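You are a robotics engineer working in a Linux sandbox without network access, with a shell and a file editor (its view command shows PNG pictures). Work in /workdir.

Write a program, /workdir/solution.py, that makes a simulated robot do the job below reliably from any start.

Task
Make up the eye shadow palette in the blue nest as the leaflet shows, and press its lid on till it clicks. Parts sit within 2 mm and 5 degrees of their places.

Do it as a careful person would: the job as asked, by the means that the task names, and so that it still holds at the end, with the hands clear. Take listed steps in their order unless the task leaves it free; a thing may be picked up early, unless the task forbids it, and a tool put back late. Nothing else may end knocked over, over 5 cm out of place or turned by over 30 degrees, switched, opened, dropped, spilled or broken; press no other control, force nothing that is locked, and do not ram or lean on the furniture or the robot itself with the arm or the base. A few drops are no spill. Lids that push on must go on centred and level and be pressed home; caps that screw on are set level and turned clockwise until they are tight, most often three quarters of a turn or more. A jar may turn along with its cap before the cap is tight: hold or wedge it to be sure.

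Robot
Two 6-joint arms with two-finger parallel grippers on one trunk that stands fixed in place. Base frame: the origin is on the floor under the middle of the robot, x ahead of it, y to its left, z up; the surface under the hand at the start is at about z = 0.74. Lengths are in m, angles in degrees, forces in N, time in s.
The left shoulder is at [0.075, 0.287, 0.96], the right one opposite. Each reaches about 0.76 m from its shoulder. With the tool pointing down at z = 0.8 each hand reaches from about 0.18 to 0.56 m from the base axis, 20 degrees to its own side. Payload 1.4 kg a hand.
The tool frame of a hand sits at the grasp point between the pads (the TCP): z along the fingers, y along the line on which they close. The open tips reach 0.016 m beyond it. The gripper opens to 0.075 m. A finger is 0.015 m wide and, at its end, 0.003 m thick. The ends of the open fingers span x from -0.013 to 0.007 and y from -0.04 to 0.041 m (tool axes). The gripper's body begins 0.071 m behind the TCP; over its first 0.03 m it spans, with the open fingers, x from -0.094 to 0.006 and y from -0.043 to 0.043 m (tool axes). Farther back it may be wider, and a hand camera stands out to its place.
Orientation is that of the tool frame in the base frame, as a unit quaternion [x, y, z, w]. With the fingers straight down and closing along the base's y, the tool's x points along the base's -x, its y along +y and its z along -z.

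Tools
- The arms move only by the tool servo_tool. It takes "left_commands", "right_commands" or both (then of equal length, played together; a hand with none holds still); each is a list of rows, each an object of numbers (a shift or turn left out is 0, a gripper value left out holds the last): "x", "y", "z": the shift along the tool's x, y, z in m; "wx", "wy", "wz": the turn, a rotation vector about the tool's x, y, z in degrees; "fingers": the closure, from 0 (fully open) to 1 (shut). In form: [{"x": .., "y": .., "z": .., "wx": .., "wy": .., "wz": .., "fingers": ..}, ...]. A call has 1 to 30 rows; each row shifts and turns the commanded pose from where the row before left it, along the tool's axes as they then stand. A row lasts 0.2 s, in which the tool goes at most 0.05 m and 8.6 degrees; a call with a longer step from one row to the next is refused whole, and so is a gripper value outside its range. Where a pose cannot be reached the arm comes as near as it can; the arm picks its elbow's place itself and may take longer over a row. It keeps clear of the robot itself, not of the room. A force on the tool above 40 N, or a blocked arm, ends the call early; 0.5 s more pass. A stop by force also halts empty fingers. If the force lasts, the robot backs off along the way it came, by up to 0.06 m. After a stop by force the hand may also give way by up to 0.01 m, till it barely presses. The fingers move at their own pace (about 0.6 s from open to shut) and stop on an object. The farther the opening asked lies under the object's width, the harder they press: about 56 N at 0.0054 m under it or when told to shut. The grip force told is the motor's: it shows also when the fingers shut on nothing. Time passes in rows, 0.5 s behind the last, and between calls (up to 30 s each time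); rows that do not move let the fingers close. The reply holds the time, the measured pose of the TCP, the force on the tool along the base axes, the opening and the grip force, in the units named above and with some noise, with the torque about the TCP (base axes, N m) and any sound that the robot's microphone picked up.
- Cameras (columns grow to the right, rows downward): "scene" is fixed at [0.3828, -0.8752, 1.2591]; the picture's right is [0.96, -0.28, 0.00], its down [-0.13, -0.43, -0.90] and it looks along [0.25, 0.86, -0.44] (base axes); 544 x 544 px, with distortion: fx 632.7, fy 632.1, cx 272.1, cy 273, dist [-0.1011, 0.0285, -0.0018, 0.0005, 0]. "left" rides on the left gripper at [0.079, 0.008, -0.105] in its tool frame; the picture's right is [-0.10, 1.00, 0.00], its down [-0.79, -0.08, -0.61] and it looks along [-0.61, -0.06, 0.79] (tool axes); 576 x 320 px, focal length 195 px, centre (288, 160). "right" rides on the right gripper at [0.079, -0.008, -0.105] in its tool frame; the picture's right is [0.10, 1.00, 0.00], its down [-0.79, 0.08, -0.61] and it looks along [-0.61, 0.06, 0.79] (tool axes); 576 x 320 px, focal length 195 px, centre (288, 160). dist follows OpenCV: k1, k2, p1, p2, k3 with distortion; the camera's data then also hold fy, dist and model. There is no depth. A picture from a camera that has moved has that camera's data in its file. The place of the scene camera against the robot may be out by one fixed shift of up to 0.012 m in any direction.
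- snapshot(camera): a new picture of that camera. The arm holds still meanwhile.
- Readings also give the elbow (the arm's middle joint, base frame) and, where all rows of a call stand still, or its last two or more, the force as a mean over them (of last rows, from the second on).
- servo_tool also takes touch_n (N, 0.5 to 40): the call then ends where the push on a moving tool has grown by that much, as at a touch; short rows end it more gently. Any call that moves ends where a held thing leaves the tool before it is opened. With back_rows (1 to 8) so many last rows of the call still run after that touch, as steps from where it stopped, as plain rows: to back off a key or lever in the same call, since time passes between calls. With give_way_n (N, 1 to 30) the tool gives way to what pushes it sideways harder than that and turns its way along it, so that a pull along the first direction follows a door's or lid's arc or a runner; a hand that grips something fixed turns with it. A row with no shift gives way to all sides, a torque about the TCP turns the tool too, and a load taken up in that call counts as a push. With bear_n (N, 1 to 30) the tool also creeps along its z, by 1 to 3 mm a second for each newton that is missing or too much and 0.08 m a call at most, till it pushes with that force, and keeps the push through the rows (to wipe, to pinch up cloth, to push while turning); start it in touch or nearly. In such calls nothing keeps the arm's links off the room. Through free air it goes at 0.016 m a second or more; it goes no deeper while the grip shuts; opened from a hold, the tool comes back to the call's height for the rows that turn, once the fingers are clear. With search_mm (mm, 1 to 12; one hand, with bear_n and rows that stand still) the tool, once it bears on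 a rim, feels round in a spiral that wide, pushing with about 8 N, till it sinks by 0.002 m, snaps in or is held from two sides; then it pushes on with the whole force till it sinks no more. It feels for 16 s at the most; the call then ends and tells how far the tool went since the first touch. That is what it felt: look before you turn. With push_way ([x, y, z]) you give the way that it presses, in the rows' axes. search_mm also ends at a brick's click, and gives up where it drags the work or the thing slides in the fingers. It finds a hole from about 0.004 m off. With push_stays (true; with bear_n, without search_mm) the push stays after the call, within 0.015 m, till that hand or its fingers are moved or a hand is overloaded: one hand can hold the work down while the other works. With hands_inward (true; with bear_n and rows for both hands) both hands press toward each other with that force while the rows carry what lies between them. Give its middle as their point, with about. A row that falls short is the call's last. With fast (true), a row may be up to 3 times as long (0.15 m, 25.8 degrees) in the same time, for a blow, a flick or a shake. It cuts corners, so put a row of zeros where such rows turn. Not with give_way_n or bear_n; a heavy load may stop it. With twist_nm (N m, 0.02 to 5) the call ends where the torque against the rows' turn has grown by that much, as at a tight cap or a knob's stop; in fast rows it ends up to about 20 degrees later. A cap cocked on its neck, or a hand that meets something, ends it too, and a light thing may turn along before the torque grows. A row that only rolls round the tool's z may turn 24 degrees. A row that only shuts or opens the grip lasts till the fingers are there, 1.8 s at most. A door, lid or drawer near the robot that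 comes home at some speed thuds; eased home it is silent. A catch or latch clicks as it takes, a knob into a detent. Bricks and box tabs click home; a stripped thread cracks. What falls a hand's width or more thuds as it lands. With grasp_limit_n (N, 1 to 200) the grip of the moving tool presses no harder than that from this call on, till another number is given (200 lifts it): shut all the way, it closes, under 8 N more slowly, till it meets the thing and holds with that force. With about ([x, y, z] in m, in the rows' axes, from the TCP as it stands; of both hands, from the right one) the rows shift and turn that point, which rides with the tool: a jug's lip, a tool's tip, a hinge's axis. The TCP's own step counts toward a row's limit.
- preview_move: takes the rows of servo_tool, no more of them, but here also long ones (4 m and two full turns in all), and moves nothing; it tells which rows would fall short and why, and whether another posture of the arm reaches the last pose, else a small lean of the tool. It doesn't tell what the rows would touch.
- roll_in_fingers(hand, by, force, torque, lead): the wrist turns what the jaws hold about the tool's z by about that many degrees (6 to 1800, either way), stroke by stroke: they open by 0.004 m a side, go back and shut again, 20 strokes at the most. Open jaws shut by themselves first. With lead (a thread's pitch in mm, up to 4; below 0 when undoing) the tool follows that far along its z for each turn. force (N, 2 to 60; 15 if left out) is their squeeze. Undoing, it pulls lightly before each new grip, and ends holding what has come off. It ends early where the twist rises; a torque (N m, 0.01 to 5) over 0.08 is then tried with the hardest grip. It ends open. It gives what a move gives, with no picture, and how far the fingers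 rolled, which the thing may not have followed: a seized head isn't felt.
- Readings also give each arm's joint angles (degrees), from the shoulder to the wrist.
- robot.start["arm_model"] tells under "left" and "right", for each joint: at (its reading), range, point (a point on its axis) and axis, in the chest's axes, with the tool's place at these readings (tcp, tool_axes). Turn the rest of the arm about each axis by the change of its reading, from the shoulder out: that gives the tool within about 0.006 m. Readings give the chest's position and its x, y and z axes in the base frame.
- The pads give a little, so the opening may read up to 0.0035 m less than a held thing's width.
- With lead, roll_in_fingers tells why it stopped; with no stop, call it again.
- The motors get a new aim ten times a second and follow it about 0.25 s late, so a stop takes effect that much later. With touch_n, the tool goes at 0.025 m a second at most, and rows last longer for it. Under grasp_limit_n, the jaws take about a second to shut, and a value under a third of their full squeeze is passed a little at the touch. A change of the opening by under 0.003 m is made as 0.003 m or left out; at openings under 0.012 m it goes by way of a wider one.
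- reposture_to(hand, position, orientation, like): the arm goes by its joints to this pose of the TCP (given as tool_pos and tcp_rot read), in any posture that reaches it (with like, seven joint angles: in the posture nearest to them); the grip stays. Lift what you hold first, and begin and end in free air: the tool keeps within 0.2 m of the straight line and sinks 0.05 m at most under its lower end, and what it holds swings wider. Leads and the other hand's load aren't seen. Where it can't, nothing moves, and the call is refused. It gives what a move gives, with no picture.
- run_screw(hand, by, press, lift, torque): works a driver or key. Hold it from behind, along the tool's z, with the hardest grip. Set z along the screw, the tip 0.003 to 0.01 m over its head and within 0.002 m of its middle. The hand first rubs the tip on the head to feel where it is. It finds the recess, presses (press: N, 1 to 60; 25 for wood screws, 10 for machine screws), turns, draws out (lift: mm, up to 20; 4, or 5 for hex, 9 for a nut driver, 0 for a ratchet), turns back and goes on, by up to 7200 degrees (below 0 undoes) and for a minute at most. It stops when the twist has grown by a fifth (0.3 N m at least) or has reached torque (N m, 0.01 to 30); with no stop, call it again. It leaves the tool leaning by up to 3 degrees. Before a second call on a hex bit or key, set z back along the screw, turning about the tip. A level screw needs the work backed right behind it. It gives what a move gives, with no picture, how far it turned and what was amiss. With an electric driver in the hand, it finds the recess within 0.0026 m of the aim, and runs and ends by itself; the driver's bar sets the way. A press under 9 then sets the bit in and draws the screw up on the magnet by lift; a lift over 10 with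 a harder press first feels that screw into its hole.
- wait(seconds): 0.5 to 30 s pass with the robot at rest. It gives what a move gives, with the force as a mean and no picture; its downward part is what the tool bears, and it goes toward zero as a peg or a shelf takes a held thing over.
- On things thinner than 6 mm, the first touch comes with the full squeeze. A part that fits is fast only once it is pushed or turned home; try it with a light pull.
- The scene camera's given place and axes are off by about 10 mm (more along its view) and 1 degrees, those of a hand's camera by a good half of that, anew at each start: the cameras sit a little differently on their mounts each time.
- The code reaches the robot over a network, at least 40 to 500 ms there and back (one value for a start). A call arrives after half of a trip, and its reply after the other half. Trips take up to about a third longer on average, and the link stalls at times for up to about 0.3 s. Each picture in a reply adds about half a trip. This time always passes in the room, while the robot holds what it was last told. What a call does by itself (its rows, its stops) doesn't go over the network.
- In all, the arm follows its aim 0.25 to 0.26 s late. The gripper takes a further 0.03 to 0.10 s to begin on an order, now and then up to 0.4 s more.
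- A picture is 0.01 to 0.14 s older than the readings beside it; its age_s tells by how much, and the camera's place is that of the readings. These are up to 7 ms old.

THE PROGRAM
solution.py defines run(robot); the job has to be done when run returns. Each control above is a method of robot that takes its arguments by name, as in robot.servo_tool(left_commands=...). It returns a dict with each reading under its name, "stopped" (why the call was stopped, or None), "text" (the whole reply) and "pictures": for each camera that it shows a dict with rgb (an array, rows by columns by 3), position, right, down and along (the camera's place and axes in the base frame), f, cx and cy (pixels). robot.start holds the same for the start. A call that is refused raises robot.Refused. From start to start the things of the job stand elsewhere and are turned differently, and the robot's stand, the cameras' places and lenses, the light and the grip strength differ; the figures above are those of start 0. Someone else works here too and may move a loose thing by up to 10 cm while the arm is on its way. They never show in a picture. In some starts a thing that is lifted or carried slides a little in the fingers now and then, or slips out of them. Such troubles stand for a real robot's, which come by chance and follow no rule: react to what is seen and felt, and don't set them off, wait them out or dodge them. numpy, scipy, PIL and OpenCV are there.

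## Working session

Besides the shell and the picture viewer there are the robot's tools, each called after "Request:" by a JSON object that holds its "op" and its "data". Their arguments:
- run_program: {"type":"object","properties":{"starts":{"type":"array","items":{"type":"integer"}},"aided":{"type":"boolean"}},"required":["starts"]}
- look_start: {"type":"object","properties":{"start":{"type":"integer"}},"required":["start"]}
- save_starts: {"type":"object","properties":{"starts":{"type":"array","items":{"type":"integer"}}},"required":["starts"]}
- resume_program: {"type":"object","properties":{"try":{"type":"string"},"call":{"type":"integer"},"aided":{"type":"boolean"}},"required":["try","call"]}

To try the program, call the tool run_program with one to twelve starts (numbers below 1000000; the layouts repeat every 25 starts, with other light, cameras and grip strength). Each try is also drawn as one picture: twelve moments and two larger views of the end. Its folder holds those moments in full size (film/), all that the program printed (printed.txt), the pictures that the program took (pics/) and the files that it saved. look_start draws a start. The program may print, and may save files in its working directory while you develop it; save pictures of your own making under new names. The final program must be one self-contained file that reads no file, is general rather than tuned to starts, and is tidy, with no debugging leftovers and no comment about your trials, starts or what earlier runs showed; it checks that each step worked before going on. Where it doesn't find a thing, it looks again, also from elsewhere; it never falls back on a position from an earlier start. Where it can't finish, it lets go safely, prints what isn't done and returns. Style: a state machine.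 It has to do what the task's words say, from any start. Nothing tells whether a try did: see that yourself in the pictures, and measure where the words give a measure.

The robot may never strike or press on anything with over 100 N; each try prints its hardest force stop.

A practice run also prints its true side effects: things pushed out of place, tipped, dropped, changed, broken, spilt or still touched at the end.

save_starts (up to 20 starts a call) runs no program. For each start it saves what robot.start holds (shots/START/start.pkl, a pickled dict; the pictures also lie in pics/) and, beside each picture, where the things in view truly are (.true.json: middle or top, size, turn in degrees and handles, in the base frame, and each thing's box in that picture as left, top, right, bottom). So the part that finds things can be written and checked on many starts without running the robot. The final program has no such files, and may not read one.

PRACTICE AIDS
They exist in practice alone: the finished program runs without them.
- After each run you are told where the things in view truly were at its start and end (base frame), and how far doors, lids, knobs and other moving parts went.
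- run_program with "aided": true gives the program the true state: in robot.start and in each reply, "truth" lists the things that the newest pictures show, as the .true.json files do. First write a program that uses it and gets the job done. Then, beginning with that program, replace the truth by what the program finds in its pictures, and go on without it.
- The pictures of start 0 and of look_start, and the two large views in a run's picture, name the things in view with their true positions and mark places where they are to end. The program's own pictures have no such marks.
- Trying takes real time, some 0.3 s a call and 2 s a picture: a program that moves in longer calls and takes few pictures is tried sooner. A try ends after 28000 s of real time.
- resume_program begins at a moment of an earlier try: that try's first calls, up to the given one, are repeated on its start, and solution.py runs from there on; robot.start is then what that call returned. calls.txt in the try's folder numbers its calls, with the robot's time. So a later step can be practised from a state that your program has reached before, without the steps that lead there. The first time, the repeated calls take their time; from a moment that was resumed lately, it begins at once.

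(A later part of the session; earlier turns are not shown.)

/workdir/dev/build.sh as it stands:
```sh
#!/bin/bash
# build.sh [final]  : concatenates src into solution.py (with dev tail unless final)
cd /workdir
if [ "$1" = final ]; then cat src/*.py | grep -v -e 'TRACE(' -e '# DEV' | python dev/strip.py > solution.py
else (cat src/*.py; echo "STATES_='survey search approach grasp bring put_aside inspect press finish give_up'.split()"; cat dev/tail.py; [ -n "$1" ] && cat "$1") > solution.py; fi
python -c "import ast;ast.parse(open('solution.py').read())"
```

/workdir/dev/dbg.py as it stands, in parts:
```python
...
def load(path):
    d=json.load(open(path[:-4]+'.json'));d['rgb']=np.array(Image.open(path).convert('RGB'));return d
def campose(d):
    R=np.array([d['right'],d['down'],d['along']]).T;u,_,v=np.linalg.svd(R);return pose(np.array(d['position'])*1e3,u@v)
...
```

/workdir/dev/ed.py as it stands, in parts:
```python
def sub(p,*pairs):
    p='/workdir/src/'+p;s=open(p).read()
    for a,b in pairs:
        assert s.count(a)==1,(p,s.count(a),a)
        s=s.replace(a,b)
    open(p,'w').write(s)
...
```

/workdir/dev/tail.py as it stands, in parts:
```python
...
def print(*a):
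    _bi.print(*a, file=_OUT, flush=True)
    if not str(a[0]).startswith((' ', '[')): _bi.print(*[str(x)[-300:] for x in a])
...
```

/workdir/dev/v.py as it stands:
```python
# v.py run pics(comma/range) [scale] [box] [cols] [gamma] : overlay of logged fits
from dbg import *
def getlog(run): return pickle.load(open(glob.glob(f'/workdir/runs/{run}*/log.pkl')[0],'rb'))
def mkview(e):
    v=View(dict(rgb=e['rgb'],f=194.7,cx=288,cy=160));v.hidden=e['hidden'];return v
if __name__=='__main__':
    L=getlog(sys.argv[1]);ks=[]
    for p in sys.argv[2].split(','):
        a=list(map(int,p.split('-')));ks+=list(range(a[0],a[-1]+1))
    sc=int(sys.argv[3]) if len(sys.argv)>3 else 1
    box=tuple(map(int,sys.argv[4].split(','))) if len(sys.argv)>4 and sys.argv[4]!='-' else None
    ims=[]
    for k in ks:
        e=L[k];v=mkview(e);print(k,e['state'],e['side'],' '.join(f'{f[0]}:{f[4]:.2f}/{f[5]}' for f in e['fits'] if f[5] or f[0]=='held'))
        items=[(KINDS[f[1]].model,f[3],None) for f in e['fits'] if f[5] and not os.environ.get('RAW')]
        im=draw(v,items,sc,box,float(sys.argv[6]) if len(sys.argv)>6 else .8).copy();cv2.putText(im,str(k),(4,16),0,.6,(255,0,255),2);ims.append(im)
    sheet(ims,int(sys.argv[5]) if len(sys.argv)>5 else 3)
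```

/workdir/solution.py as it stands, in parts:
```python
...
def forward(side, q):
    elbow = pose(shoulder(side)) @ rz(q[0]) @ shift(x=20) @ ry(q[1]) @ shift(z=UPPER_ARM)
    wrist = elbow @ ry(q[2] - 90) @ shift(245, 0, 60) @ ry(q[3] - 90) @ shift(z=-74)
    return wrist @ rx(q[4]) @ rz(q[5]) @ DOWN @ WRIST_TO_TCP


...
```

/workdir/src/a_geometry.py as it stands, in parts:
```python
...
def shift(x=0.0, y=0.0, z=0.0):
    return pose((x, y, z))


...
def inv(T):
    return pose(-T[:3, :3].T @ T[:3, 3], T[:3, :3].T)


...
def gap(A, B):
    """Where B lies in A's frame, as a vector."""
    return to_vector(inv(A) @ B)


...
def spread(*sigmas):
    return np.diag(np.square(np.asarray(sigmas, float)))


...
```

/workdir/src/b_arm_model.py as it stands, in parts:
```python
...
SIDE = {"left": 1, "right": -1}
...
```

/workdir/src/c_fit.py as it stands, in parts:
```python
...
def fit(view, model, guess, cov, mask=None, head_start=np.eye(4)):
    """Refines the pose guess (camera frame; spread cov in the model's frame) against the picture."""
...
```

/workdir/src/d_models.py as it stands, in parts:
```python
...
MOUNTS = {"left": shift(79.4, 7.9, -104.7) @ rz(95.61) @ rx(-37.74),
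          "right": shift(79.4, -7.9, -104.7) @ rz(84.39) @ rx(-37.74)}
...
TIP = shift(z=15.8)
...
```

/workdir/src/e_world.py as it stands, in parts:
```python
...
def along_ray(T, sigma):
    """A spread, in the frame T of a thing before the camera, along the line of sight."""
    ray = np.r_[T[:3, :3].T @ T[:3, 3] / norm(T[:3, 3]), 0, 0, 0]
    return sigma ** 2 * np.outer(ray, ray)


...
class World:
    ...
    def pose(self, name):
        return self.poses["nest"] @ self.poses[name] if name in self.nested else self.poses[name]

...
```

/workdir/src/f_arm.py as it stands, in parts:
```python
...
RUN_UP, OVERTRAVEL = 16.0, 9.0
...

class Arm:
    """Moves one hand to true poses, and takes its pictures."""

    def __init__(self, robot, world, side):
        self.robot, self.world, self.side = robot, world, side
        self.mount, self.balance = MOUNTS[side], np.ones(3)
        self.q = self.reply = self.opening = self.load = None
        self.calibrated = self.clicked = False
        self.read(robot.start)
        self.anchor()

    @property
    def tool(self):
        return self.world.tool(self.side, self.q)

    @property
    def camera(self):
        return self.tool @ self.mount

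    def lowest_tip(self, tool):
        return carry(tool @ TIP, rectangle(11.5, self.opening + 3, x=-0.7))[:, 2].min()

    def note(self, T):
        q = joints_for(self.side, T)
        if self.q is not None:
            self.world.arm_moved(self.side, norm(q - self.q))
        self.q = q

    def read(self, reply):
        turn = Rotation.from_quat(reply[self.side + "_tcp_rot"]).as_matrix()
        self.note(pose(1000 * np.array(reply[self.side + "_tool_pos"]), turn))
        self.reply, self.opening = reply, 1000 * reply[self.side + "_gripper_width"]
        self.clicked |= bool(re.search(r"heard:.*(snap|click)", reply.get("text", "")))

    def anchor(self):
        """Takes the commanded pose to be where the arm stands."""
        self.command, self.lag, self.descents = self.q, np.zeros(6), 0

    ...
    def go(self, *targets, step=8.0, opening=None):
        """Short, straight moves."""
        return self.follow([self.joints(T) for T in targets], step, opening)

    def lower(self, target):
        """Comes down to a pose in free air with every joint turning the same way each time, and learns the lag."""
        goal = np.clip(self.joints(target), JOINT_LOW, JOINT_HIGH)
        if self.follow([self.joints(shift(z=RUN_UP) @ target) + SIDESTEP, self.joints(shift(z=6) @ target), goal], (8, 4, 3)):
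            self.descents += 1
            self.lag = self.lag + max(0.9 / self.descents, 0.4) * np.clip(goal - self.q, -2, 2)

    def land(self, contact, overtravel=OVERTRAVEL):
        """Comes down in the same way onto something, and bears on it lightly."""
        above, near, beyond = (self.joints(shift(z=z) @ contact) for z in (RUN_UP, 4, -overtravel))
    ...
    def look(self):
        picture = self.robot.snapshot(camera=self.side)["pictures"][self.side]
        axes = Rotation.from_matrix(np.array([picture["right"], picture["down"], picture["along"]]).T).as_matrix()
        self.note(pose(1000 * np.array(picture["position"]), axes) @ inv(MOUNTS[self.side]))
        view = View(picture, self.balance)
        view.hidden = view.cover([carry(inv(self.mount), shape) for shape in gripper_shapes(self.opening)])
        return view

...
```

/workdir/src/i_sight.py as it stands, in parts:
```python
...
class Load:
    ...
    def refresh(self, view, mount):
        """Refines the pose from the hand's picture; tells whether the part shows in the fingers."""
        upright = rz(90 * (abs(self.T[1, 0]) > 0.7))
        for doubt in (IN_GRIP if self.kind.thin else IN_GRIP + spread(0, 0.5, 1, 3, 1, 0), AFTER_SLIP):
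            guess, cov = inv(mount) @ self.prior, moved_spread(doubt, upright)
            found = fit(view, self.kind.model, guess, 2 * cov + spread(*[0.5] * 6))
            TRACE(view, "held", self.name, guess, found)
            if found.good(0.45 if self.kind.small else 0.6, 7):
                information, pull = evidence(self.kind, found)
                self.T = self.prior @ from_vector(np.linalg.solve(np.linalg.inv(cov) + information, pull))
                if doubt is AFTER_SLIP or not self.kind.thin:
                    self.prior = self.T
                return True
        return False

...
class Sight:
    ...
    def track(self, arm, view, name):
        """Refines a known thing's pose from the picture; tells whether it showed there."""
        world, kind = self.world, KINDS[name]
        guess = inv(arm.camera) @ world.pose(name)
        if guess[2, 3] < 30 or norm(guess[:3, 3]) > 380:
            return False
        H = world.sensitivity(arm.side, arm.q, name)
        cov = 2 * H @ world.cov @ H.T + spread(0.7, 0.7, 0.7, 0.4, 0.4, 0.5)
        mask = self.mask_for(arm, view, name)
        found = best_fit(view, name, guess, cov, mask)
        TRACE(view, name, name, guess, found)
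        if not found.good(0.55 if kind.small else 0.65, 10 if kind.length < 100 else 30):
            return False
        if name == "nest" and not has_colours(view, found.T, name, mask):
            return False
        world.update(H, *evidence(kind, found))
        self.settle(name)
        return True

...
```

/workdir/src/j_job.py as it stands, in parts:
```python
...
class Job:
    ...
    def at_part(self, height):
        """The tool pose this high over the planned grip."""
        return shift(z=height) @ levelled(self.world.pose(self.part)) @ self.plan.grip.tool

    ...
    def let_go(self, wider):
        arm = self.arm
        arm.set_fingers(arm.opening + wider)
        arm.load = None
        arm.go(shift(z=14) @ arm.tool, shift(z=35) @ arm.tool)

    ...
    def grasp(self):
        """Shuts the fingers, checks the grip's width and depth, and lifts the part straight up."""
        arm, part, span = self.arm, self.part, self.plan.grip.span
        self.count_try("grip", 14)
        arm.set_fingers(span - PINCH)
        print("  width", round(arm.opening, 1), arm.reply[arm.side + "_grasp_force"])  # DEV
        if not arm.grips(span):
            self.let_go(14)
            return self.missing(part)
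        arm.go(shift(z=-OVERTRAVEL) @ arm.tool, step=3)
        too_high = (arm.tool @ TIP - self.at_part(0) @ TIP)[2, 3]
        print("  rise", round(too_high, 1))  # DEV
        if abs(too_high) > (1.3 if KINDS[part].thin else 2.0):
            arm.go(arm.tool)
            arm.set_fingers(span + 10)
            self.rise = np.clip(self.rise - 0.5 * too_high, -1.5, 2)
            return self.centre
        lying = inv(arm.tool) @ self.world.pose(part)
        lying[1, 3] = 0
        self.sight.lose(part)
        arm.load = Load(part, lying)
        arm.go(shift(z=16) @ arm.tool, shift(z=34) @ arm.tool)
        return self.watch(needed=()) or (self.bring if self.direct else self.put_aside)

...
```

```bash
cd /workdir/dev && python v.py 032_start12 34,35,38,40,42,43,44,45,46,47,56,57,58,61,64,65,66,67,68,69 3 210,70,160,130 5 && cp /tmp/a.png /tmp/b.png
```

```text
34 bring cream right held:0.89/17 nest:0.89/289 case:0.94/21 insert:0.99/296
35 bring cream right held:0.52/8 nest:0.88/258 case:1.00/14 insert:0.96/216
38 approach cream right nest:0.94/333 case:0.74/63 insert:0.86/176 cream:1.00/10
40 approach cream right nest:0.97/320 case:0.95/72 insert:0.95/166 cream:0.89/37
42 grasp cream right nest:0.99/330 case:0.97/79 insert:0.93/163 cream:0.87/36
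43 grasp cream right held:0.48/12 nest:0.95/328 case:0.90/76 insert:0.96/148
44 bring cream right held:0.41/11 held:1.00/26 nest:0.99/301 case:0.78/34 insert:0.93/138
45 bring cream right held:0.63/16 nest:0.99/357 case:0.85/55 insert:1.00/133
46 bring cream right held:0.51/13 nest:0.98/365 case:0.87/53 insert:1.00/130
47 bring cream right held:0.55/14 nest:0.98/315 case:0.79/36 insert:0.92/136
56 bring cream right held:0.60/15 nest:0.98/315 case:0.82/34 insert:0.97/145
57 inspect cream right nest:0.98/299 case:0.48/16 insert:0.95/139 cream:0.97/34
58 inspect cream right nest:1.00/414 case:0.48/47 insert:0.95/208 cream:0.89/41 pink:1.00/14 purple:1.00/10 applicator:0.55/8
61 approach cream right nest:0.94/281 case:0.70/52 insert:0.91/182 cream:0.97/34
64 approach cream right nest:0.99/297 case:0.93/40 insert:0.98/170 cream:0.75/32
65 grasp cream right held:0.30/6 held:0.74/28 nest:0.98/329 case:0.95/33 insert:0.98/120
66 search cream right nest:0.96/286 case:0.90/60 insert:0.94/136 cream:0.83/16
67 approach cream right nest:0.96/323 case:0.87/57 insert:0.95/203
68 search cream right nest:0.94/290 case:0.87/71 insert:0.94/142 cream:1.00/20
69 approach cream right nest:0.97/319 case:0.87/59 insert:0.96/202
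```

View /tmp/b.png

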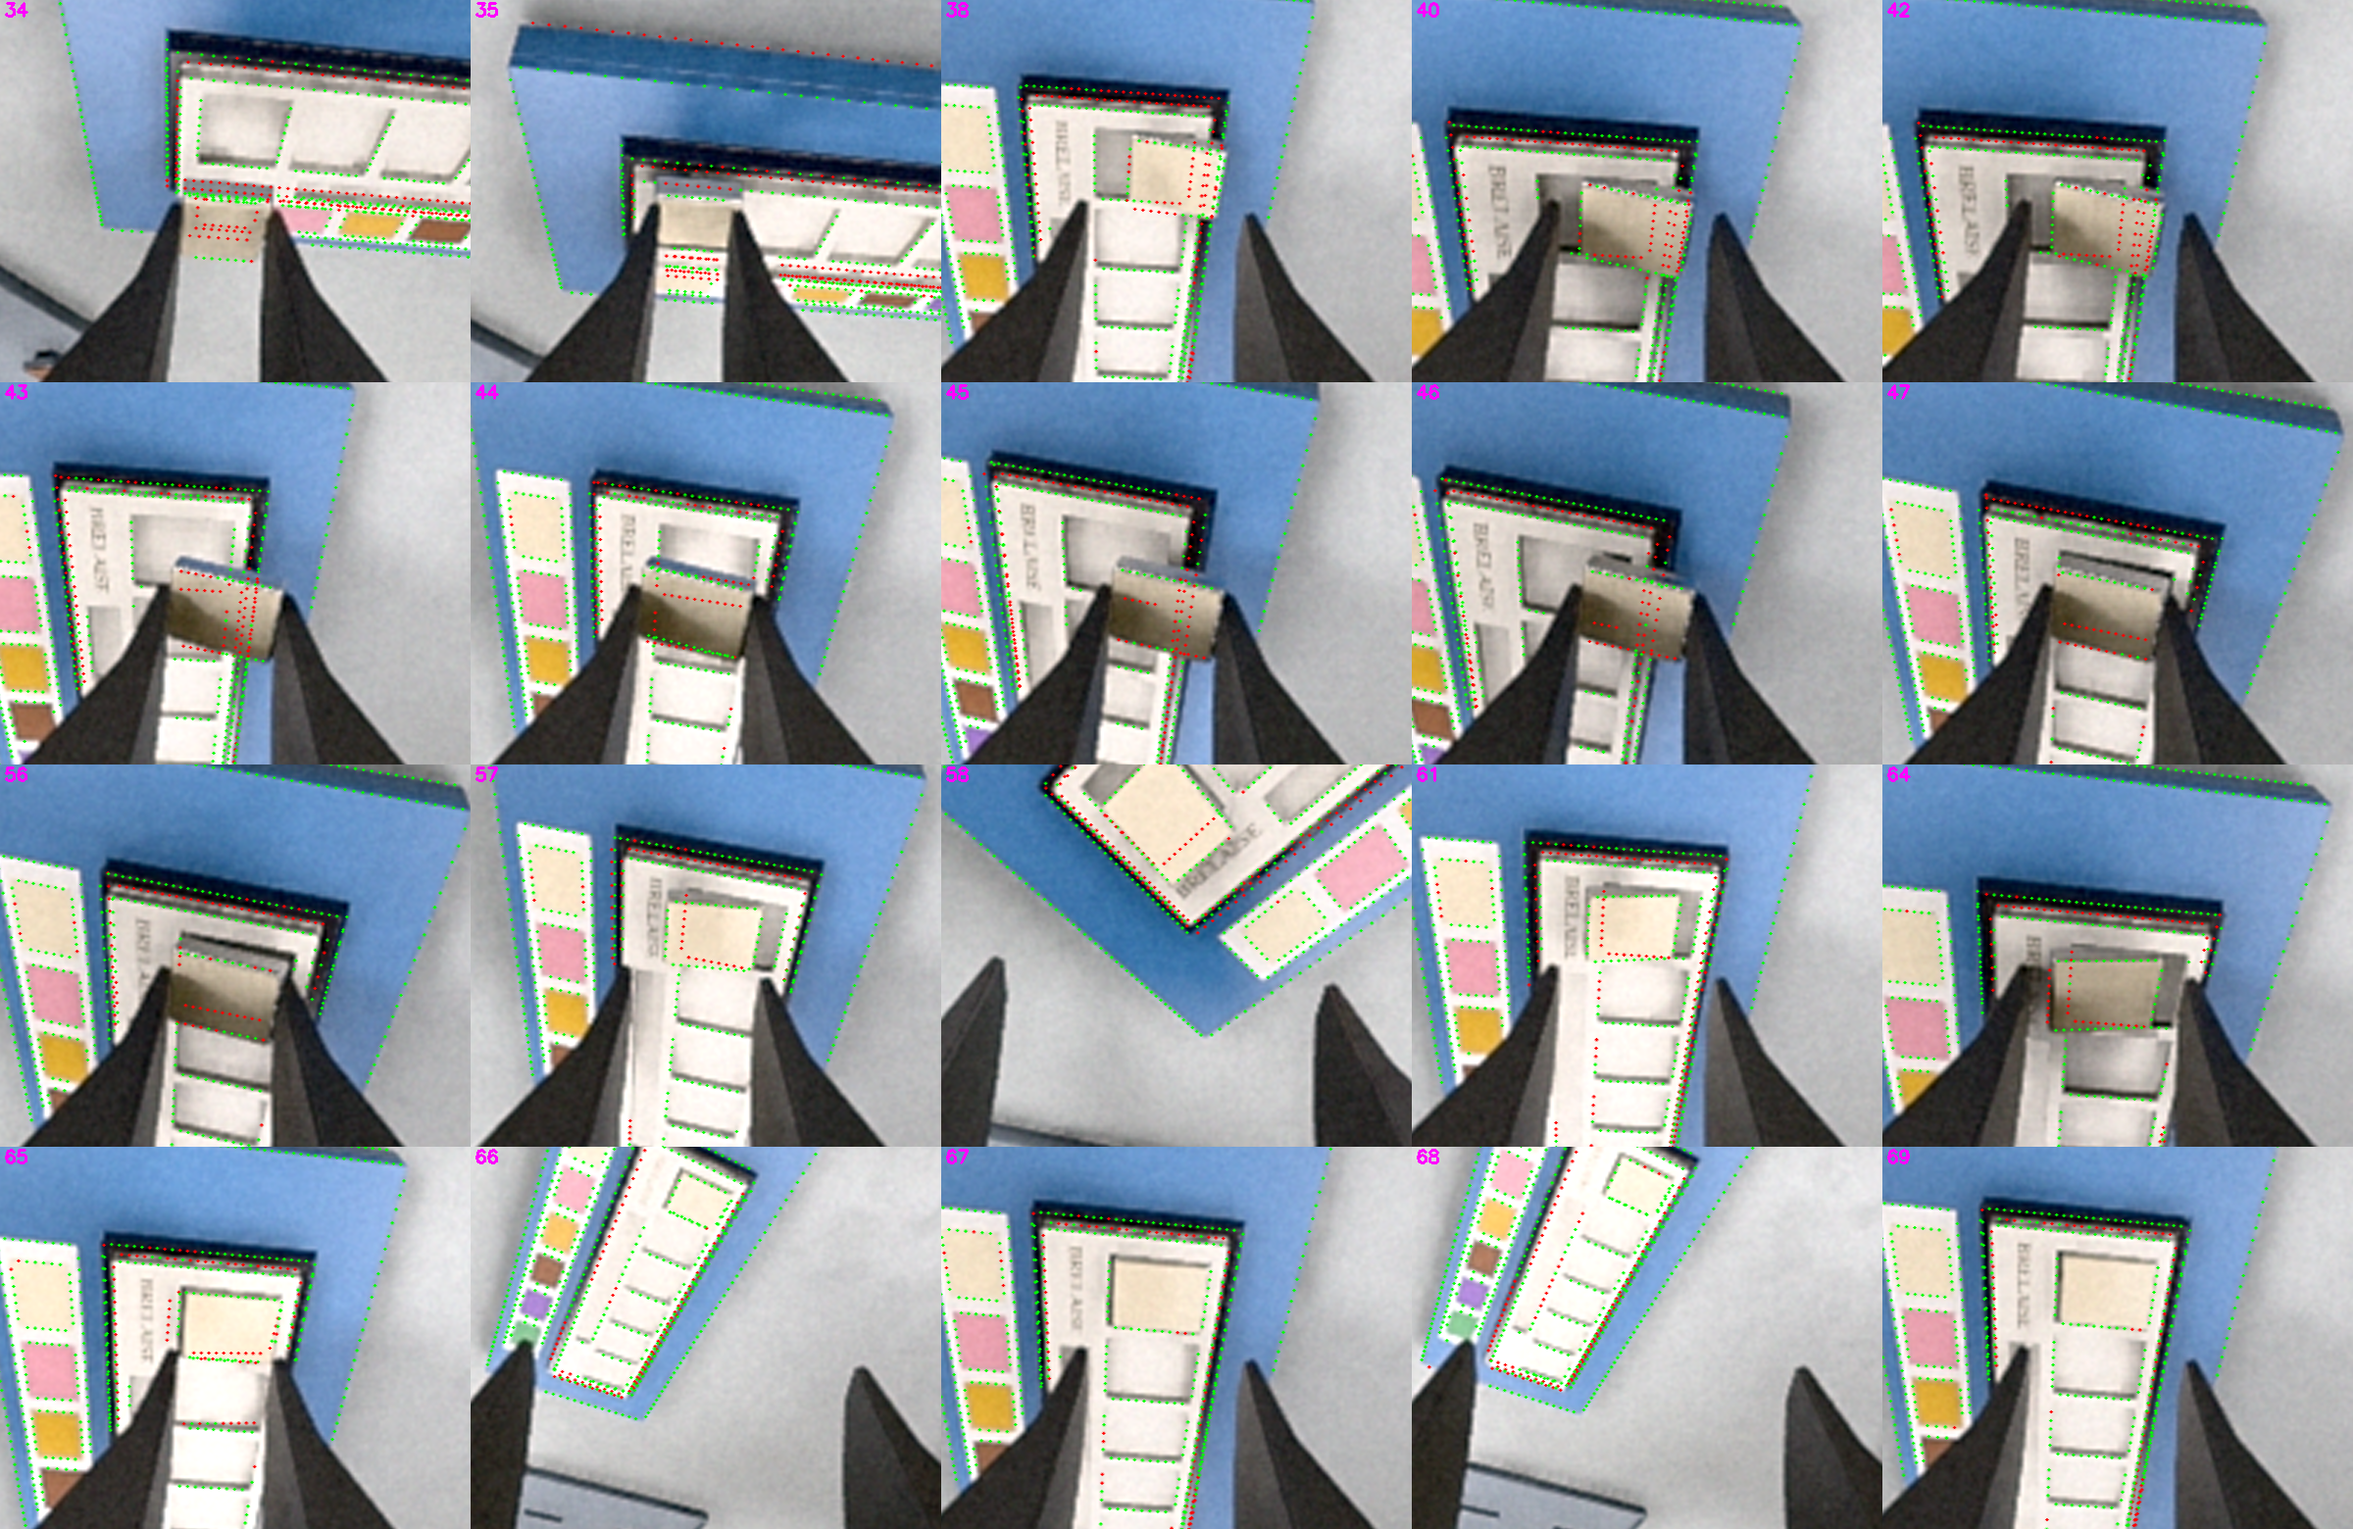

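```bash
cd /workdir
python - <<'E'
exec(open('/workdir/dev/ed.py').read())
sub('src/f_arm.py',
('''    @property
    def camera(self):''','''    @property
    def aim(self):
        """The pose last asked for."""
        return self.world.tool(self.side, self.command - self.lag)

    @property
    def camera(self):'''),
('''            self.lag = self.lag + max(0.9 / self.descents, 0.4) * np.clip(goal - self.q, -2, 2)
''','''            self.lag = self.lag + max(0.9 / self.descents, 0.4) * np.clip(goal - self.q, -2, 2)
        print("    lower", goal - self.q, self.lag, self.descents, ((self.tool - target) @ TIP)[:3, 3], self.reply["text"][:90].replace("\\n", " ") if not self.descents else "")  # DEV
'''))
sub('src/j_job.py',
('''        arm.go(shift(z=14) @ arm.tool, shift(z=35) @ arm.tool)''','''        arm.go(shift(z=22) @ arm.aim, shift(z=42) @ arm.aim)'''),
('''        arm.go(shift(z=-OVERTRAVEL) @ arm.tool, step=3)
''','''        aim = arm.aim
        arm.go(shift(z=-OVERTRAVEL) @ aim, step=3)
'''),
('''            arm.go(arm.tool)
''','''            arm.go(aim)
'''),
('''        arm.go(shift(z=16) @ arm.tool, shift(z=34) @ arm.tool)''','''        arm.go(shift(z=16) @ aim, shift(z=34) @ aim)'''),
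('''print("  rise", round(too_high, 1))''','''print("  rise", (arm.tool @ TIP - self.at_part(0) @ TIP)[:3, 3])'''))
sub('src/i_sight.py',
('''            found = fit(view, self.kind.model, guess, 2 * cov + spread(*[0.5] * 6))''','''            found = fit(view, self.kind.model, guess, 2 * cov + spread(*[0.5] * 6) + along_ray(guess, 4 * self.kind.small))'''),
('''spread(0.7, 0.7, 0.7, 0.4, 0.4, 0.5)
''','''spread(0.7, 0.7, 0.7, 0.4, 0.4, 0.5) + along_ray(guess, 4 * kind.small)
'''))
E
dev/build.sh; cat dev/ed.py
```

```text
def sub(p,*pairs):
    p='/workdir/src/'+p;s=open(p).read()
    for a,b in pairs:
        assert s.count(a)==1,(p,s.count(a),a)
        s=s.replace(a,b)
    open(p,'w').write(s)
def between(p,a,b,new):
    p='/workdir/src/'+p;s=open(p).read()
    i=s.index(a);j=s.index(b,i) if b else len(s)
    open(p,'w').write(s[:i]+new+s[j:])Traceback (most recent call last):
  File "<stdin>", line 2, in <module>
  File "<string>", line 2, in sub
FileNotFoundError: [Errno 2] No such file or directory: '/workdir/src/src/f_arm.py'
```

Request:
{"op": "run_program", "data": {"starts": [7,14], "aided": true}}

```text
start 7: the program ran to its end; ended at 970 s after 609 calls; force stops 0; side effects: none; picture: runs/034_start7/film.png
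truly, at the start (base frame, m): palette nest middle [0.477, -0.033, 0.748], turned -149.0 degrees; palette case middle [0.438, 0.382, 0.757], turned -103.0 degrees; palette insert middle [0.524, 0.362, 0.757], turned -103.0 degrees; eye shadow pan middle [0.638, -0.249, 0.756], turned -90.0 degrees; eye shadow pan middle [0.638, -0.317, 0.756], turned -90.0 degrees; eye shadow pan middle [0.638, -0.385, 0.756], turned -90.0 degrees; eye shadow pan middle [0.558, -0.249, 0.756], turned -90.0 degrees; eye shadow pan middle [0.558, -0.317, 0.756], turned -90.0 degrees; eye shadow pan middle [0.558, -0.385, 0.756], turned -90.0 degrees; shadow applicator middle [0.473, -0.317, 0.756], turned -90.0 degrees; palette lid middle [0.61, 0.343, 0.757], turned -103.0 degrees; yellow t-shirt middle [0.31, -0.686, 0.775], its own corners (two of the hem, then the upper outer ends) [[0.305, -0.767, 0.742], [0.287, -0.691, 0.741], [0.408, -0.67, 0.741], [0.237, -0.747, 0.743]], the middle of its top edge [0.362, -0.594, 0.742], 17% lying open; gift box middle [0.19, 0.74, 0.885], turned 0.0 degrees; first palette tray middle [0.524, 0.362, 0.75], turned -103.0 degrees; gift box lid middle [0.19, 0.817, 0.977], turned to 110.0 degrees (shut 0.0, open 115.0); small parcel middle [0.4, 0.8, 0.9], turned 0.0 degrees
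truly, at the end (base frame, m): palette nest middle [0.477, -0.033, 0.748], turned -149.0 degrees; palette case middle [0.481, -0.04, 0.757], turned 31.0 degrees; palette insert middle [0.481, -0.04, 0.761], turned -149.0 degrees; eye shadow pan middle [0.473, -0.053, 0.765], turned 31.0 degrees; eye shadow pan middle [0.54, -0.012, 0.765], turned -149.0 degrees; eye shadow pan middle [0.638, -0.385, 0.756], turned -90.0 degrees; eye shadow pan middle [0.518, -0.025, 0.765], turned -149.0 degrees; eye shadow pan middle [0.558, -0.317, 0.756], turned -90.0 degrees; eye shadow pan middle [0.496, -0.039, 0.765], turned -148.0 degrees; shadow applicator middle [0.473, -0.317, 0.756], turned -90.0 degrees; palette lid middle [0.61, 0.343, 0.757], turned -103.0 degrees; second palette tray middle [0.553, -0.317, 0.746], turned -90.0 degrees; first palette tray middle [0.524, 0.362, 0.75], turned -103.0 degrees; yellow t-shirt middle [0.31, -0.686, 0.775], its own corners (two of the hem, then the upper outer ends) [[0.305, -0.767, 0.742], [0.287, -0.691, 0.741], [0.408, -0.67, 0.741], [0.237, -0.747, 0.743]], the middle of its top edge [0.362, -0.594, 0.742], 17% lying open; gift box middle [0.19, 0.74, 0.885], turned 0.0 degrees; small parcel middle [0.4, 0.8, 0.9], turned 0.0 degrees
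truly, parts that move: gift box lid turns from 0 (shut) to 115 (open) degrees: 110 at the start, 110 to 110 on the way, 110 at the end
Stopped: too many tries to reach the purple
Not done: purple, green, applicator, lid, pressing the lid on

start 14: the program ran to its end; ended at 742 s after 379 calls; force stops 0; side effects: none; picture: runs/034_start14/film.png
truly, at the start (base frame, m): palette nest middle [0.428, 0.058, 0.748], turned 27.0 degrees; palette case middle [0.464, 0.359, 0.757], turned -81.0 degrees; palette insert middle [0.551, 0.373, 0.757], turned -81.0 degrees; eye shadow pan middle [0.633, -0.316, 0.756], turned -103.0 degrees; eye shadow pan middle [0.618, -0.383, 0.756], turned -103.0 degrees; eye shadow pan middle [0.603, -0.449, 0.756], turned -103.0 degrees; eye shadow pan middle [0.554, -0.299, 0.756], turned -103.0 degrees; eye shadow pan middle [0.54, -0.365, 0.756], turned -103.0 degrees; eye shadow pan middle [0.525, -0.431, 0.756], turned -103.0 degrees; shadow applicator middle [0.457, -0.346, 0.756], turned -103.0 degrees; palette lid middle [0.638, 0.386, 0.757], turned -81.0 degrees; yellow t-shirt middle [0.31, -0.686, 0.775], its own corners (two of the hem, then the upper outer ends) [[0.305, -0.767, 0.742], [0.287, -0.691, 0.741], [0.408, -0.67, 0.741], [0.237, -0.747, 0.743]], the middle of its top edge [0.362, -0.594, 0.742], 17% lying open; gift box middle [0.19, 0.74, 0.885], turned 0.0 degrees; gift box lid middle [0.19, 0.817, 0.977], turned to 110.0 degrees (shut 0.0, open 115.0); small parcel middle [0.4, 0.8, 0.9], turned 0.0 degrees; second palette tray middle [0.535, -0.364, 0.746], turned -103.0 degrees
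truly, at the end (base frame, m): palette nest middle [0.428, 0.058, 0.748], turned 27.0 degrees; palette case middle [0.424, 0.064, 0.757], turned -153.0 degrees; palette insert middle [0.425, 0.064, 0.761], turned 27.0 degrees; eye shadow pan middle [0.433, 0.076, 0.765], turned 27.0 degrees; eye shadow pan middle [0.364, 0.04, 0.765], turned 27.0 degrees; eye shadow pan middle [0.603, -0.449, 0.756], turned -103.0 degrees; eye shadow pan middle [0.387, 0.052, 0.765], turned -153.0 degrees; eye shadow pan middle [0.456, 0.088, 0.765], turned -153.0 degrees; eye shadow pan middle [0.41, 0.064, 0.765], turned -153.0 degrees; shadow applicator middle [0.457, -0.347, 0.756], turned -103.0 degrees; palette lid middle [0.638, 0.386, 0.757], turned -81.0 degrees; second palette tray middle [0.535, -0.364, 0.746], turned -103.0 degrees; first palette tray middle [0.551, 0.373, 0.75], turned -81.0 degrees; yellow t-shirt middle [0.31, -0.686, 0.775], its own corners (two of the hem, then the upper outer ends) [[0.305, -0.767, 0.742], [0.287, -0.691, 0.741], [0.408, -0.67, 0.741], [0.237, -0.747, 0.743]], the middle of its top edge [0.362, -0.594, 0.742], 17% lying open; gift box middle [0.19, 0.74, 0.885], turned 0.0 degrees; small parcel middle [0.4, 0.8, 0.9], turned 0.0 degrees
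truly, parts that move: gift box lid turns from 0 (shut) to 115 (open) degrees: 110 at the start, 110 to 110 on the way, 110 at the end
Stopped: too many tries to reach the green
Not done: green, applicator, lid, pressing the lid on
```

```bash
cd /workdir
python - <<'E'
exec(open('/workdir/dev/ed.py').read())
sub('f_arm.py',
('''    @property
    def camera(self):''','''    @property
    def aim(self):
        """The pose last asked for."""
        return self.world.tool(self.side, self.command - self.lag)

    @property
    def camera(self):'''),
('''            self.lag = self.lag + max(0.9 / self.descents, 0.4) * np.clip(goal - self.q, -2, 2)
''','''            self.lag = self.lag + max(0.9 / self.descents, 0.4) * np.clip(goal - self.q, -2, 2)
        print("    lower", goal - self.q, self.lag, self.descents, ((self.tool - target) @ TIP)[:3, 3], self.reply["text"][:90].replace("\\n", " ") if not self.descents else "")  # DEV
'''))
sub('j_job.py',
('''        arm.go(shift(z=14) @ arm.tool, shift(z=35) @ arm.tool)''','''        arm.go(shift(z=22) @ arm.aim, shift(z=42) @ arm.aim)'''),
('''        arm.go(shift(z=-OVERTRAVEL) @ arm.tool, step=3)
''','''        aim = arm.aim
        arm.go(shift(z=-OVERTRAVEL) @ aim, step=3)
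'''),
('''            arm.go(arm.tool)
''','''            arm.go(aim)
'''),
('''        arm.go(shift(z=16) @ arm.tool, shift(z=34) @ arm.tool)''','''        arm.go(shift(z=16) @ aim, shift(z=34) @ aim)'''),
('''print("  rise", round(too_high, 1))''','''print("  rise", (arm.tool @ TIP - self.at_part(0) @ TIP)[:3, 3])'''))
sub('i_sight.py',
('''            found = fit(view, self.kind.model, guess, 2 * cov + spread(*[0.5] * 6))''','''            found = fit(view, self.kind.model, guess, 2 * cov + spread(*[0.5] * 6) + along_ray(guess, 4 * self.kind.small))'''),
('''spread(0.7, 0.7, 0.7, 0.4, 0.4, 0.5)
''','''spread(0.7, 0.7, 0.7, 0.4, 0.4, 0.5) + along_ray(guess, 4 * kind.small)
'''))
E
dev/build.sh; tail -40 runs/034_start7/dev.txt
```

```text
  off [-3.2  0.2  4.5 -0.1  0.2  0.2] -4.5
  off [-3.6 -0.3  2.6 -0.1 -0.  -0. ] -2.6
  off [-3.   0.3  6.3  0.1  0.1  0.3] -6.3
  plan right 0 True (0, 0, 0, 0) [446.8 -72.5]
[approach purple c536 p233]
  felt 14.8 1.2
  off [-3.2 -1.1  2.8  0.  -0.   0.1] -2.8
  off [-3.7 -0.9  3.6  0.1 -0.5 -0.1] -3.6
  off [-2.2 -0.8  3.7 -0.2 -0.1  0.2] -3.7
  off [-2.3 -0.8  4.   0.3 -0.2  0.1] -4.0
  off [-2.7 -0.6  3.8  0.2 -0.1  0.2] -3.8
  off [-2.4 -0.5  4.8 -0.   0.   0.3] -4.8
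  off [-3.4 -0.6  4.2  0.1  0.2  0.4] -4.2
  off [-4.5 -0.8  3.2  0.1 -0.  -0.1] -3.2
  plan right 0 True (0, 0, 0, 0) [446.8 -72.5]
[approach purple c560 p244]
  felt 15.0 1.0
  off [-2.7 -0.1  2.3 -0.4 -0.   0.1] -2.3
  off [-2.6 -0.8  3.9  0.1 -0.3 -0.1] -3.9
  off [-2.3  0.   4.2 -0.1 -0.2  0.4] -4.2
  off [-2.6 -0.4  3.5  0.  -0.2  0.1] -3.5
  off [-3.7 -0.3  3.3 -0.  -0.2  0. ] -3.3
  off [-3.1 -1.8  3.7  0.2  0.1  0.1] -3.7
  off [-3.7  0.6  5.2 -0.2  0.1 -0. ] -5.2
  off [-3.4 -2.8  2.9  0.3  0.3  0.2] -2.9
  plan right 0 True (0, 0, 0, 0) [446.8 -72.6]
[approach purple c584 p255]
  felt 14.6 1.4
  off [-2.8 -1.7  2.9  0.4  0.2  0. ] -2.9
  off [-3.5 -1.7  2.2  0.1 -0.3  0.1] -2.2
  off [-3.2 -0.6  4.2  0.1 -0.3  0.2] -4.2
  off [-2.7 -0.5  4.6 -0.1 -0.  -0.1] -4.6
  off [-2.5 -1.1  3.3  0.2  0.   0.2] -3.3
  off [-3.6 -0.6  3.   0.1  0.  -0.2] -3.0
  off [-3.7 -1.6  2.8  0.2  0.2  0.3] -2.8
  off [-3.5 -1.2  3.3  0.   0.2  0.2] -3.3
Stopped: too many tries to reach the purple
[give_up purple c608 p266]
Not done: purple, green, applicator, lid, pressing the lid on
[finish purple c608 p266]
```

```bash
cd /workdir/dev && cat > t22.py <<'E'
from dbg import *
for s in range(30):
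    st=pickle.load(open(f'/workdir/shots/{s}/start.pkl','rb'));out=[]
    for side in SIDE:
        T=pose(1000*np.array(st[side+'_tool_pos']),Rotation.from_quat(st[side+'_tcp_rot']).as_matrix())
        p=st['pictures'][side];out.append(gap(MOUNTS[side],inv(T)@campose(p)))
    print(s,*out,p['f'],p['cx'],p['cy'],[k for k in p if k not in('rgb','position','right','down','along','f','cx','cy')],st['chest position'] if 'chest position' in st else '')
E
python t22.py
```

```text
0 [-1.33  0.59  0.35 -0.1  -0.04 -0.04] [ 0.67  0.38  1.17 -0.06 -0.13 -0.04] 194.7 288.0 160.0 ['age_s'] [0.0, -0.0, 0.9599]
1 [ 0.34 -0.28 -0.33  0.07  0.07  0.02] [-0.49 -1.38  0.5   0.1   0.04 -0.05] 194.7 288.0 160.0 ['age_s'] [-0.0, 0.0001, 0.9599]
2 [-0.96 -0.39 -0.86  0.08  0.08 -0.14] [-0.67  0.11  1.06  0.08 -0.01 -0.04] 194.7 288.0 160.0 ['age_s'] [0.0, -0.0001, 0.9601]
3 [ 0.31 -0.53 -0.68  0.02  0.02  0.03] [-0.63 -0.45  0.37  0.01 -0.06  0.06] 194.7 288.0 160.0 ['age_s'] [0.0, 0.0001, 0.9601]
4 [ 0.62 -0.33 -0.41  0.01  0.    0.09] [-0.4  -0.78  0.11  0.03  0.05  0.08] 194.7 288.0 160.0 ['age_s'] [-0.0, -0.0, 0.96]
5 [ 0.27 -0.28 -0.49 -0.03  0.07 -0.01] [-0.86 -0.13  0.33 -0.02  0.02 -0.04] 194.7 288.0 160.0 ['age_s'] [-0.0, -0.0, 0.96]
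6 [ 0.41 -0.3  -0.18  0.03  0.02 -0.07] [-0.27 -0.81  0.27 -0.15  0.12 -0.05] 194.7 288.0 160.0 ['age_s'] [0.0, -0.0001, 0.9598]
7 [-0.91  0.79  0.27 -0.04 -0.08  0.07] [ 0.52  0.18  5.11 -0.02 -0.03  0.05] 194.7 288.0 160.0 ['age_s'] [0.0001, -0.0, 0.96]
8 [-0.08  0.86  0.28  0.04 -0.01 -0.03] [ 0.6   0.13  0.73 -0.03  0.05 -0.01] 194.7 288.0 160.0 ['age_s'] [0.0, 0.0001, 0.9599]
9 [-0.74  0.94  0.35 -0.06  0.04 -0.12] [ 0.72 -0.07  0.86 -0.07  0.   -0.06] 194.7 288.0 160.0 ['age_s'] [0.0, 0.0, 0.96]
10 [-0.94  0.45  0.27  0.03 -0.07 -0.03] [ 0.49  0.32  0.82  0.09 -0.11 -0.01] 194.7 288.0 160.0 ['age_s'] [-0.0001, -0.0001, 0.9599]
11 [-0.6   0.01 -0.35  0.14 -0.12  0.02] [-0.35  0.19  0.7  -0.   -0.    0.01] 194.7 288.0 160.0 ['age_s'] [-0.0001, -0.0, 0.96]
12 [ 0.83  0.09 -0.13  0.03 -0.05 -0.01] [-0.31 -1.24 -0.24 -0.1  -0.08  0.  ] 194.7 288.0 160.0 ['age_s'] [-0.0, -0.0001, 0.96]
13 [ 0.2  -0.74 -0.6  -0.08  0.1   0.01] [-0.58 -1.12  0.17 -0.06  0.09  0.  ] 194.7 288.0 160.0 ['age_s'] [-0.0001, -0.0, 0.9603]
14 [ 0.55  1.11  0.45  0.08 -0.05  0.12] [ 0.74 -0.4   0.36  0.05 -0.05  0.07] 194.7 288.0 160.0 ['age_s'] [0.0001, 0.0002, 0.9602]
15 [ 0.74  0.18 -0.26 -0.02  0.01  0.07] [-0.05 -0.56  0.36 -0.03  0.02  0.17] 194.7 288.0 160.0 ['age_s'] [-0.0, 0.0, 0.9599]
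16 [-0.8   0.59  0.1   0.    0.07  0.02] [ 0.23  0.18  0.82 -0.07  0.07  0.01] 194.7 288.0 160.0 ['age_s'] [-0.0002, -0.0001, 0.9598]
17 [ 0.57  0.08 -0.16  0.08  0.03  0.07] [ 0.12 -0.46 -0.08  0.08  0.04 -0.  ] 194.7 288.0 160.0 ['age_s'] [-0.0001, 0.0, 0.9601]
18 [-0.95 -1.2  -0.45  0.01 -0.03 -0.01] [-0.69  0.46  1.01  0.13 -0.01 -0.02] 194.7 288.0 160.0 ['age_s'] [-0.0001, 0.0001, 0.96]
19 [ 0.47  0.68  0.59 -0.08 -0.05  0.09] [ 0.51 -0.22  8.12  0.06 -0.04  0.03] 194.7 288.0 160.0 ['age_s'] [0.0, 0.0, 0.9599]
20 [ 0.2   0.35  0.46  0.11 -0.09  0.02] [ 0.71 -0.25  0.46  0.01 -0.03  0.  ] 194.7 288.0 160.0 ['age_s'] [0.0, -0.0, 0.9601]
21 [ 0.43 -1.1  -0.68 -0.12  0.01  0.06] [-0.54 -0.63  0.67 -0.06 -0.02  0.05] 194.7 288.0 160.0 ['age_s'] [0.0, -0.0001, 0.96]
22 [-0.13 -0.4  -0.68 -0.08  0.03  0.06] [-0.63  0.01  0.84 -0.01  0.14  0.09] 194.7 288.0 160.0 ['age_s'] [0.0, 0.0001, 0.9599]
23 [-0.51  1.12  0.61  0.05  0.05  0.04] [ 0.65 -1.08  0.89 -0.    0.05  0.05] 194.7 288.0 160.0 ['age_s'] [-0.0, -0.0002, 0.9601]
24 [ 0.62 -0.57 -0.61 -0.11  0.   -0.02] [-0.37 -0.44  0.19 -0.04 -0.06  0.02] 194.7 288.0 160.0 ['age_s'] [0.0002, 0.0, 0.9601]
25 [-0.19 -0.44 -0.37  0.04  0.   -0.06] [-0.72 -0.21  0.43  0.02  0.05 -0.07] 194.7 288.0 160.0 ['age_s'] [0.0002, -0.0, 0.96]
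26 [ 0.32 -0.75 -0.49  0.05  0.01 -0.08] [-0.71 -3.55  0.76  0.02  0.03 -0.03] 194.7 288.0 160.0 ['age_s'] [-0.0, 0.0001, 0.9599]
27 [-0.54  1.06  0.65  0.07  0.02 -0.03] [ 0.52 -0.1   0.75 -0.04  0.06  0.  ] 194.7 288.0 160.0 ['age_s'] [0.0001, 0.0, 0.96]
28 [-1.31  0.02  0.03 -0.03  0.03 -0.02] [-0.08  0.18  1.52 -0.1   0.04  0.03] 194.7 288.0 160.0 ['age_s'] [0.0, -0.0002, 0.96]
29 [ 0.17 -0.36 -0.46 -0.05 -0.02  0.03] [-0.39 -0.88  0.23 -0.03 -0.04  0.07] 194.7 288.0 160.0 ['age_s'] [0.0001, 0.0001, 0.9599]
```

```bash
cd /workdir
python - <<'E'
exec(open('/workdir/dev/ed.py').read())
sub('f_arm.py',
('''        self.read(robot.start)
        self.anchor()
''','''        self.read(robot.start)
        self.anchor()
        tool = camera_pose(robot.start["pictures"][side]) @ inv(self.mount)
        self.told_mount = shift(*gap(forward(side, self.q), tool)[:3]) @ self.mount
'''),
('''        axes = Rotation.from_matrix(np.array([picture["right"], picture["down"], picture["along"]]).T).as_matrix()
        self.note(pose(1000 * np.array(picture["position"]), axes) @ inv(MOUNTS[self.side]))
''','''        print("    look", gap(forward(self.side, self.q), camera_pose(picture) @ inv(self.told_mount))[:3])  # DEV
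        self.note(camera_pose(picture) @ inv(self.told_mount))
'''),
('''class Arm:
''','''def camera_pose(picture):
    axes = np.array([picture["right"], picture["down"], picture["along"]]).T
    return pose(1000 * np.array(picture["position"]), Rotation.from_matrix(axes).as_matrix())


class Arm:
'''))
E
dev/build.sh && grep -n "told_mount" solution.py | wc -l; cat start0/pics/000_right.json; cd dev; cat > t23.py <<'E'
from v import *
for r in ['032_start7','032_start12','032_start14','032_start2','032_start5','032_start6','028_start8']:
    L=getlog(r)
    print(r,*[gap(MOUNTS[s],[e for e in L if e['side']==s][-1]['mount']) for s in SIDE])
E
python t23.py
```

```text
3
{"position": [0.1794, -0.4717, 1.0647], "right": [-0.0971, 0.9953, -0.009], "down": [0.7936, 0.0829, 0.6028], "along": [0.6007, 0.0514, -0.7979], "f": 194.7, "cx": 288.0, "cy": 160.0, "age_s": 0.044}032_start7 [-0.18  7.03 13.38  0.11 -0.15 -0.24] [ -0.84   5.57 -13.58  -0.25  -0.34  -0.4 ]
032_start12 [-3.64  0.73 -0.77  0.08  0.24  0.23] [ 0.71 -1.76  7.2  -0.44  0.23  0.22]
032_start14 [-1.72  1.92  3.02 -0.41  0.24  0.24] [ 2.76 -0.07 12.54  0.07 -0.25 -0.29]
032_start2 [-3.49  5.65  8.95 -0.37 -0.08  0.32] [ 0.57  1.03 -2.67 -0.17 -0.3  -0.28]
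032_start5 [-3.94  3.08  7.34  0.02 -0.23 -0.54] [ 4.62  1.18  5.53  0.09 -0.18 -0.24]
032_start6 [ 3.08 -0.62  0.25  0.2  -0.21 -0.43] [ 0.42  7.66  5.05 -0.51  0.21  0.05]
028_start8 [ 4.47  0.43 -0.78  0.56  0.45  0.43] [-3.44  2.85 -3.55 -0.31 -0.19 -0.34]
```

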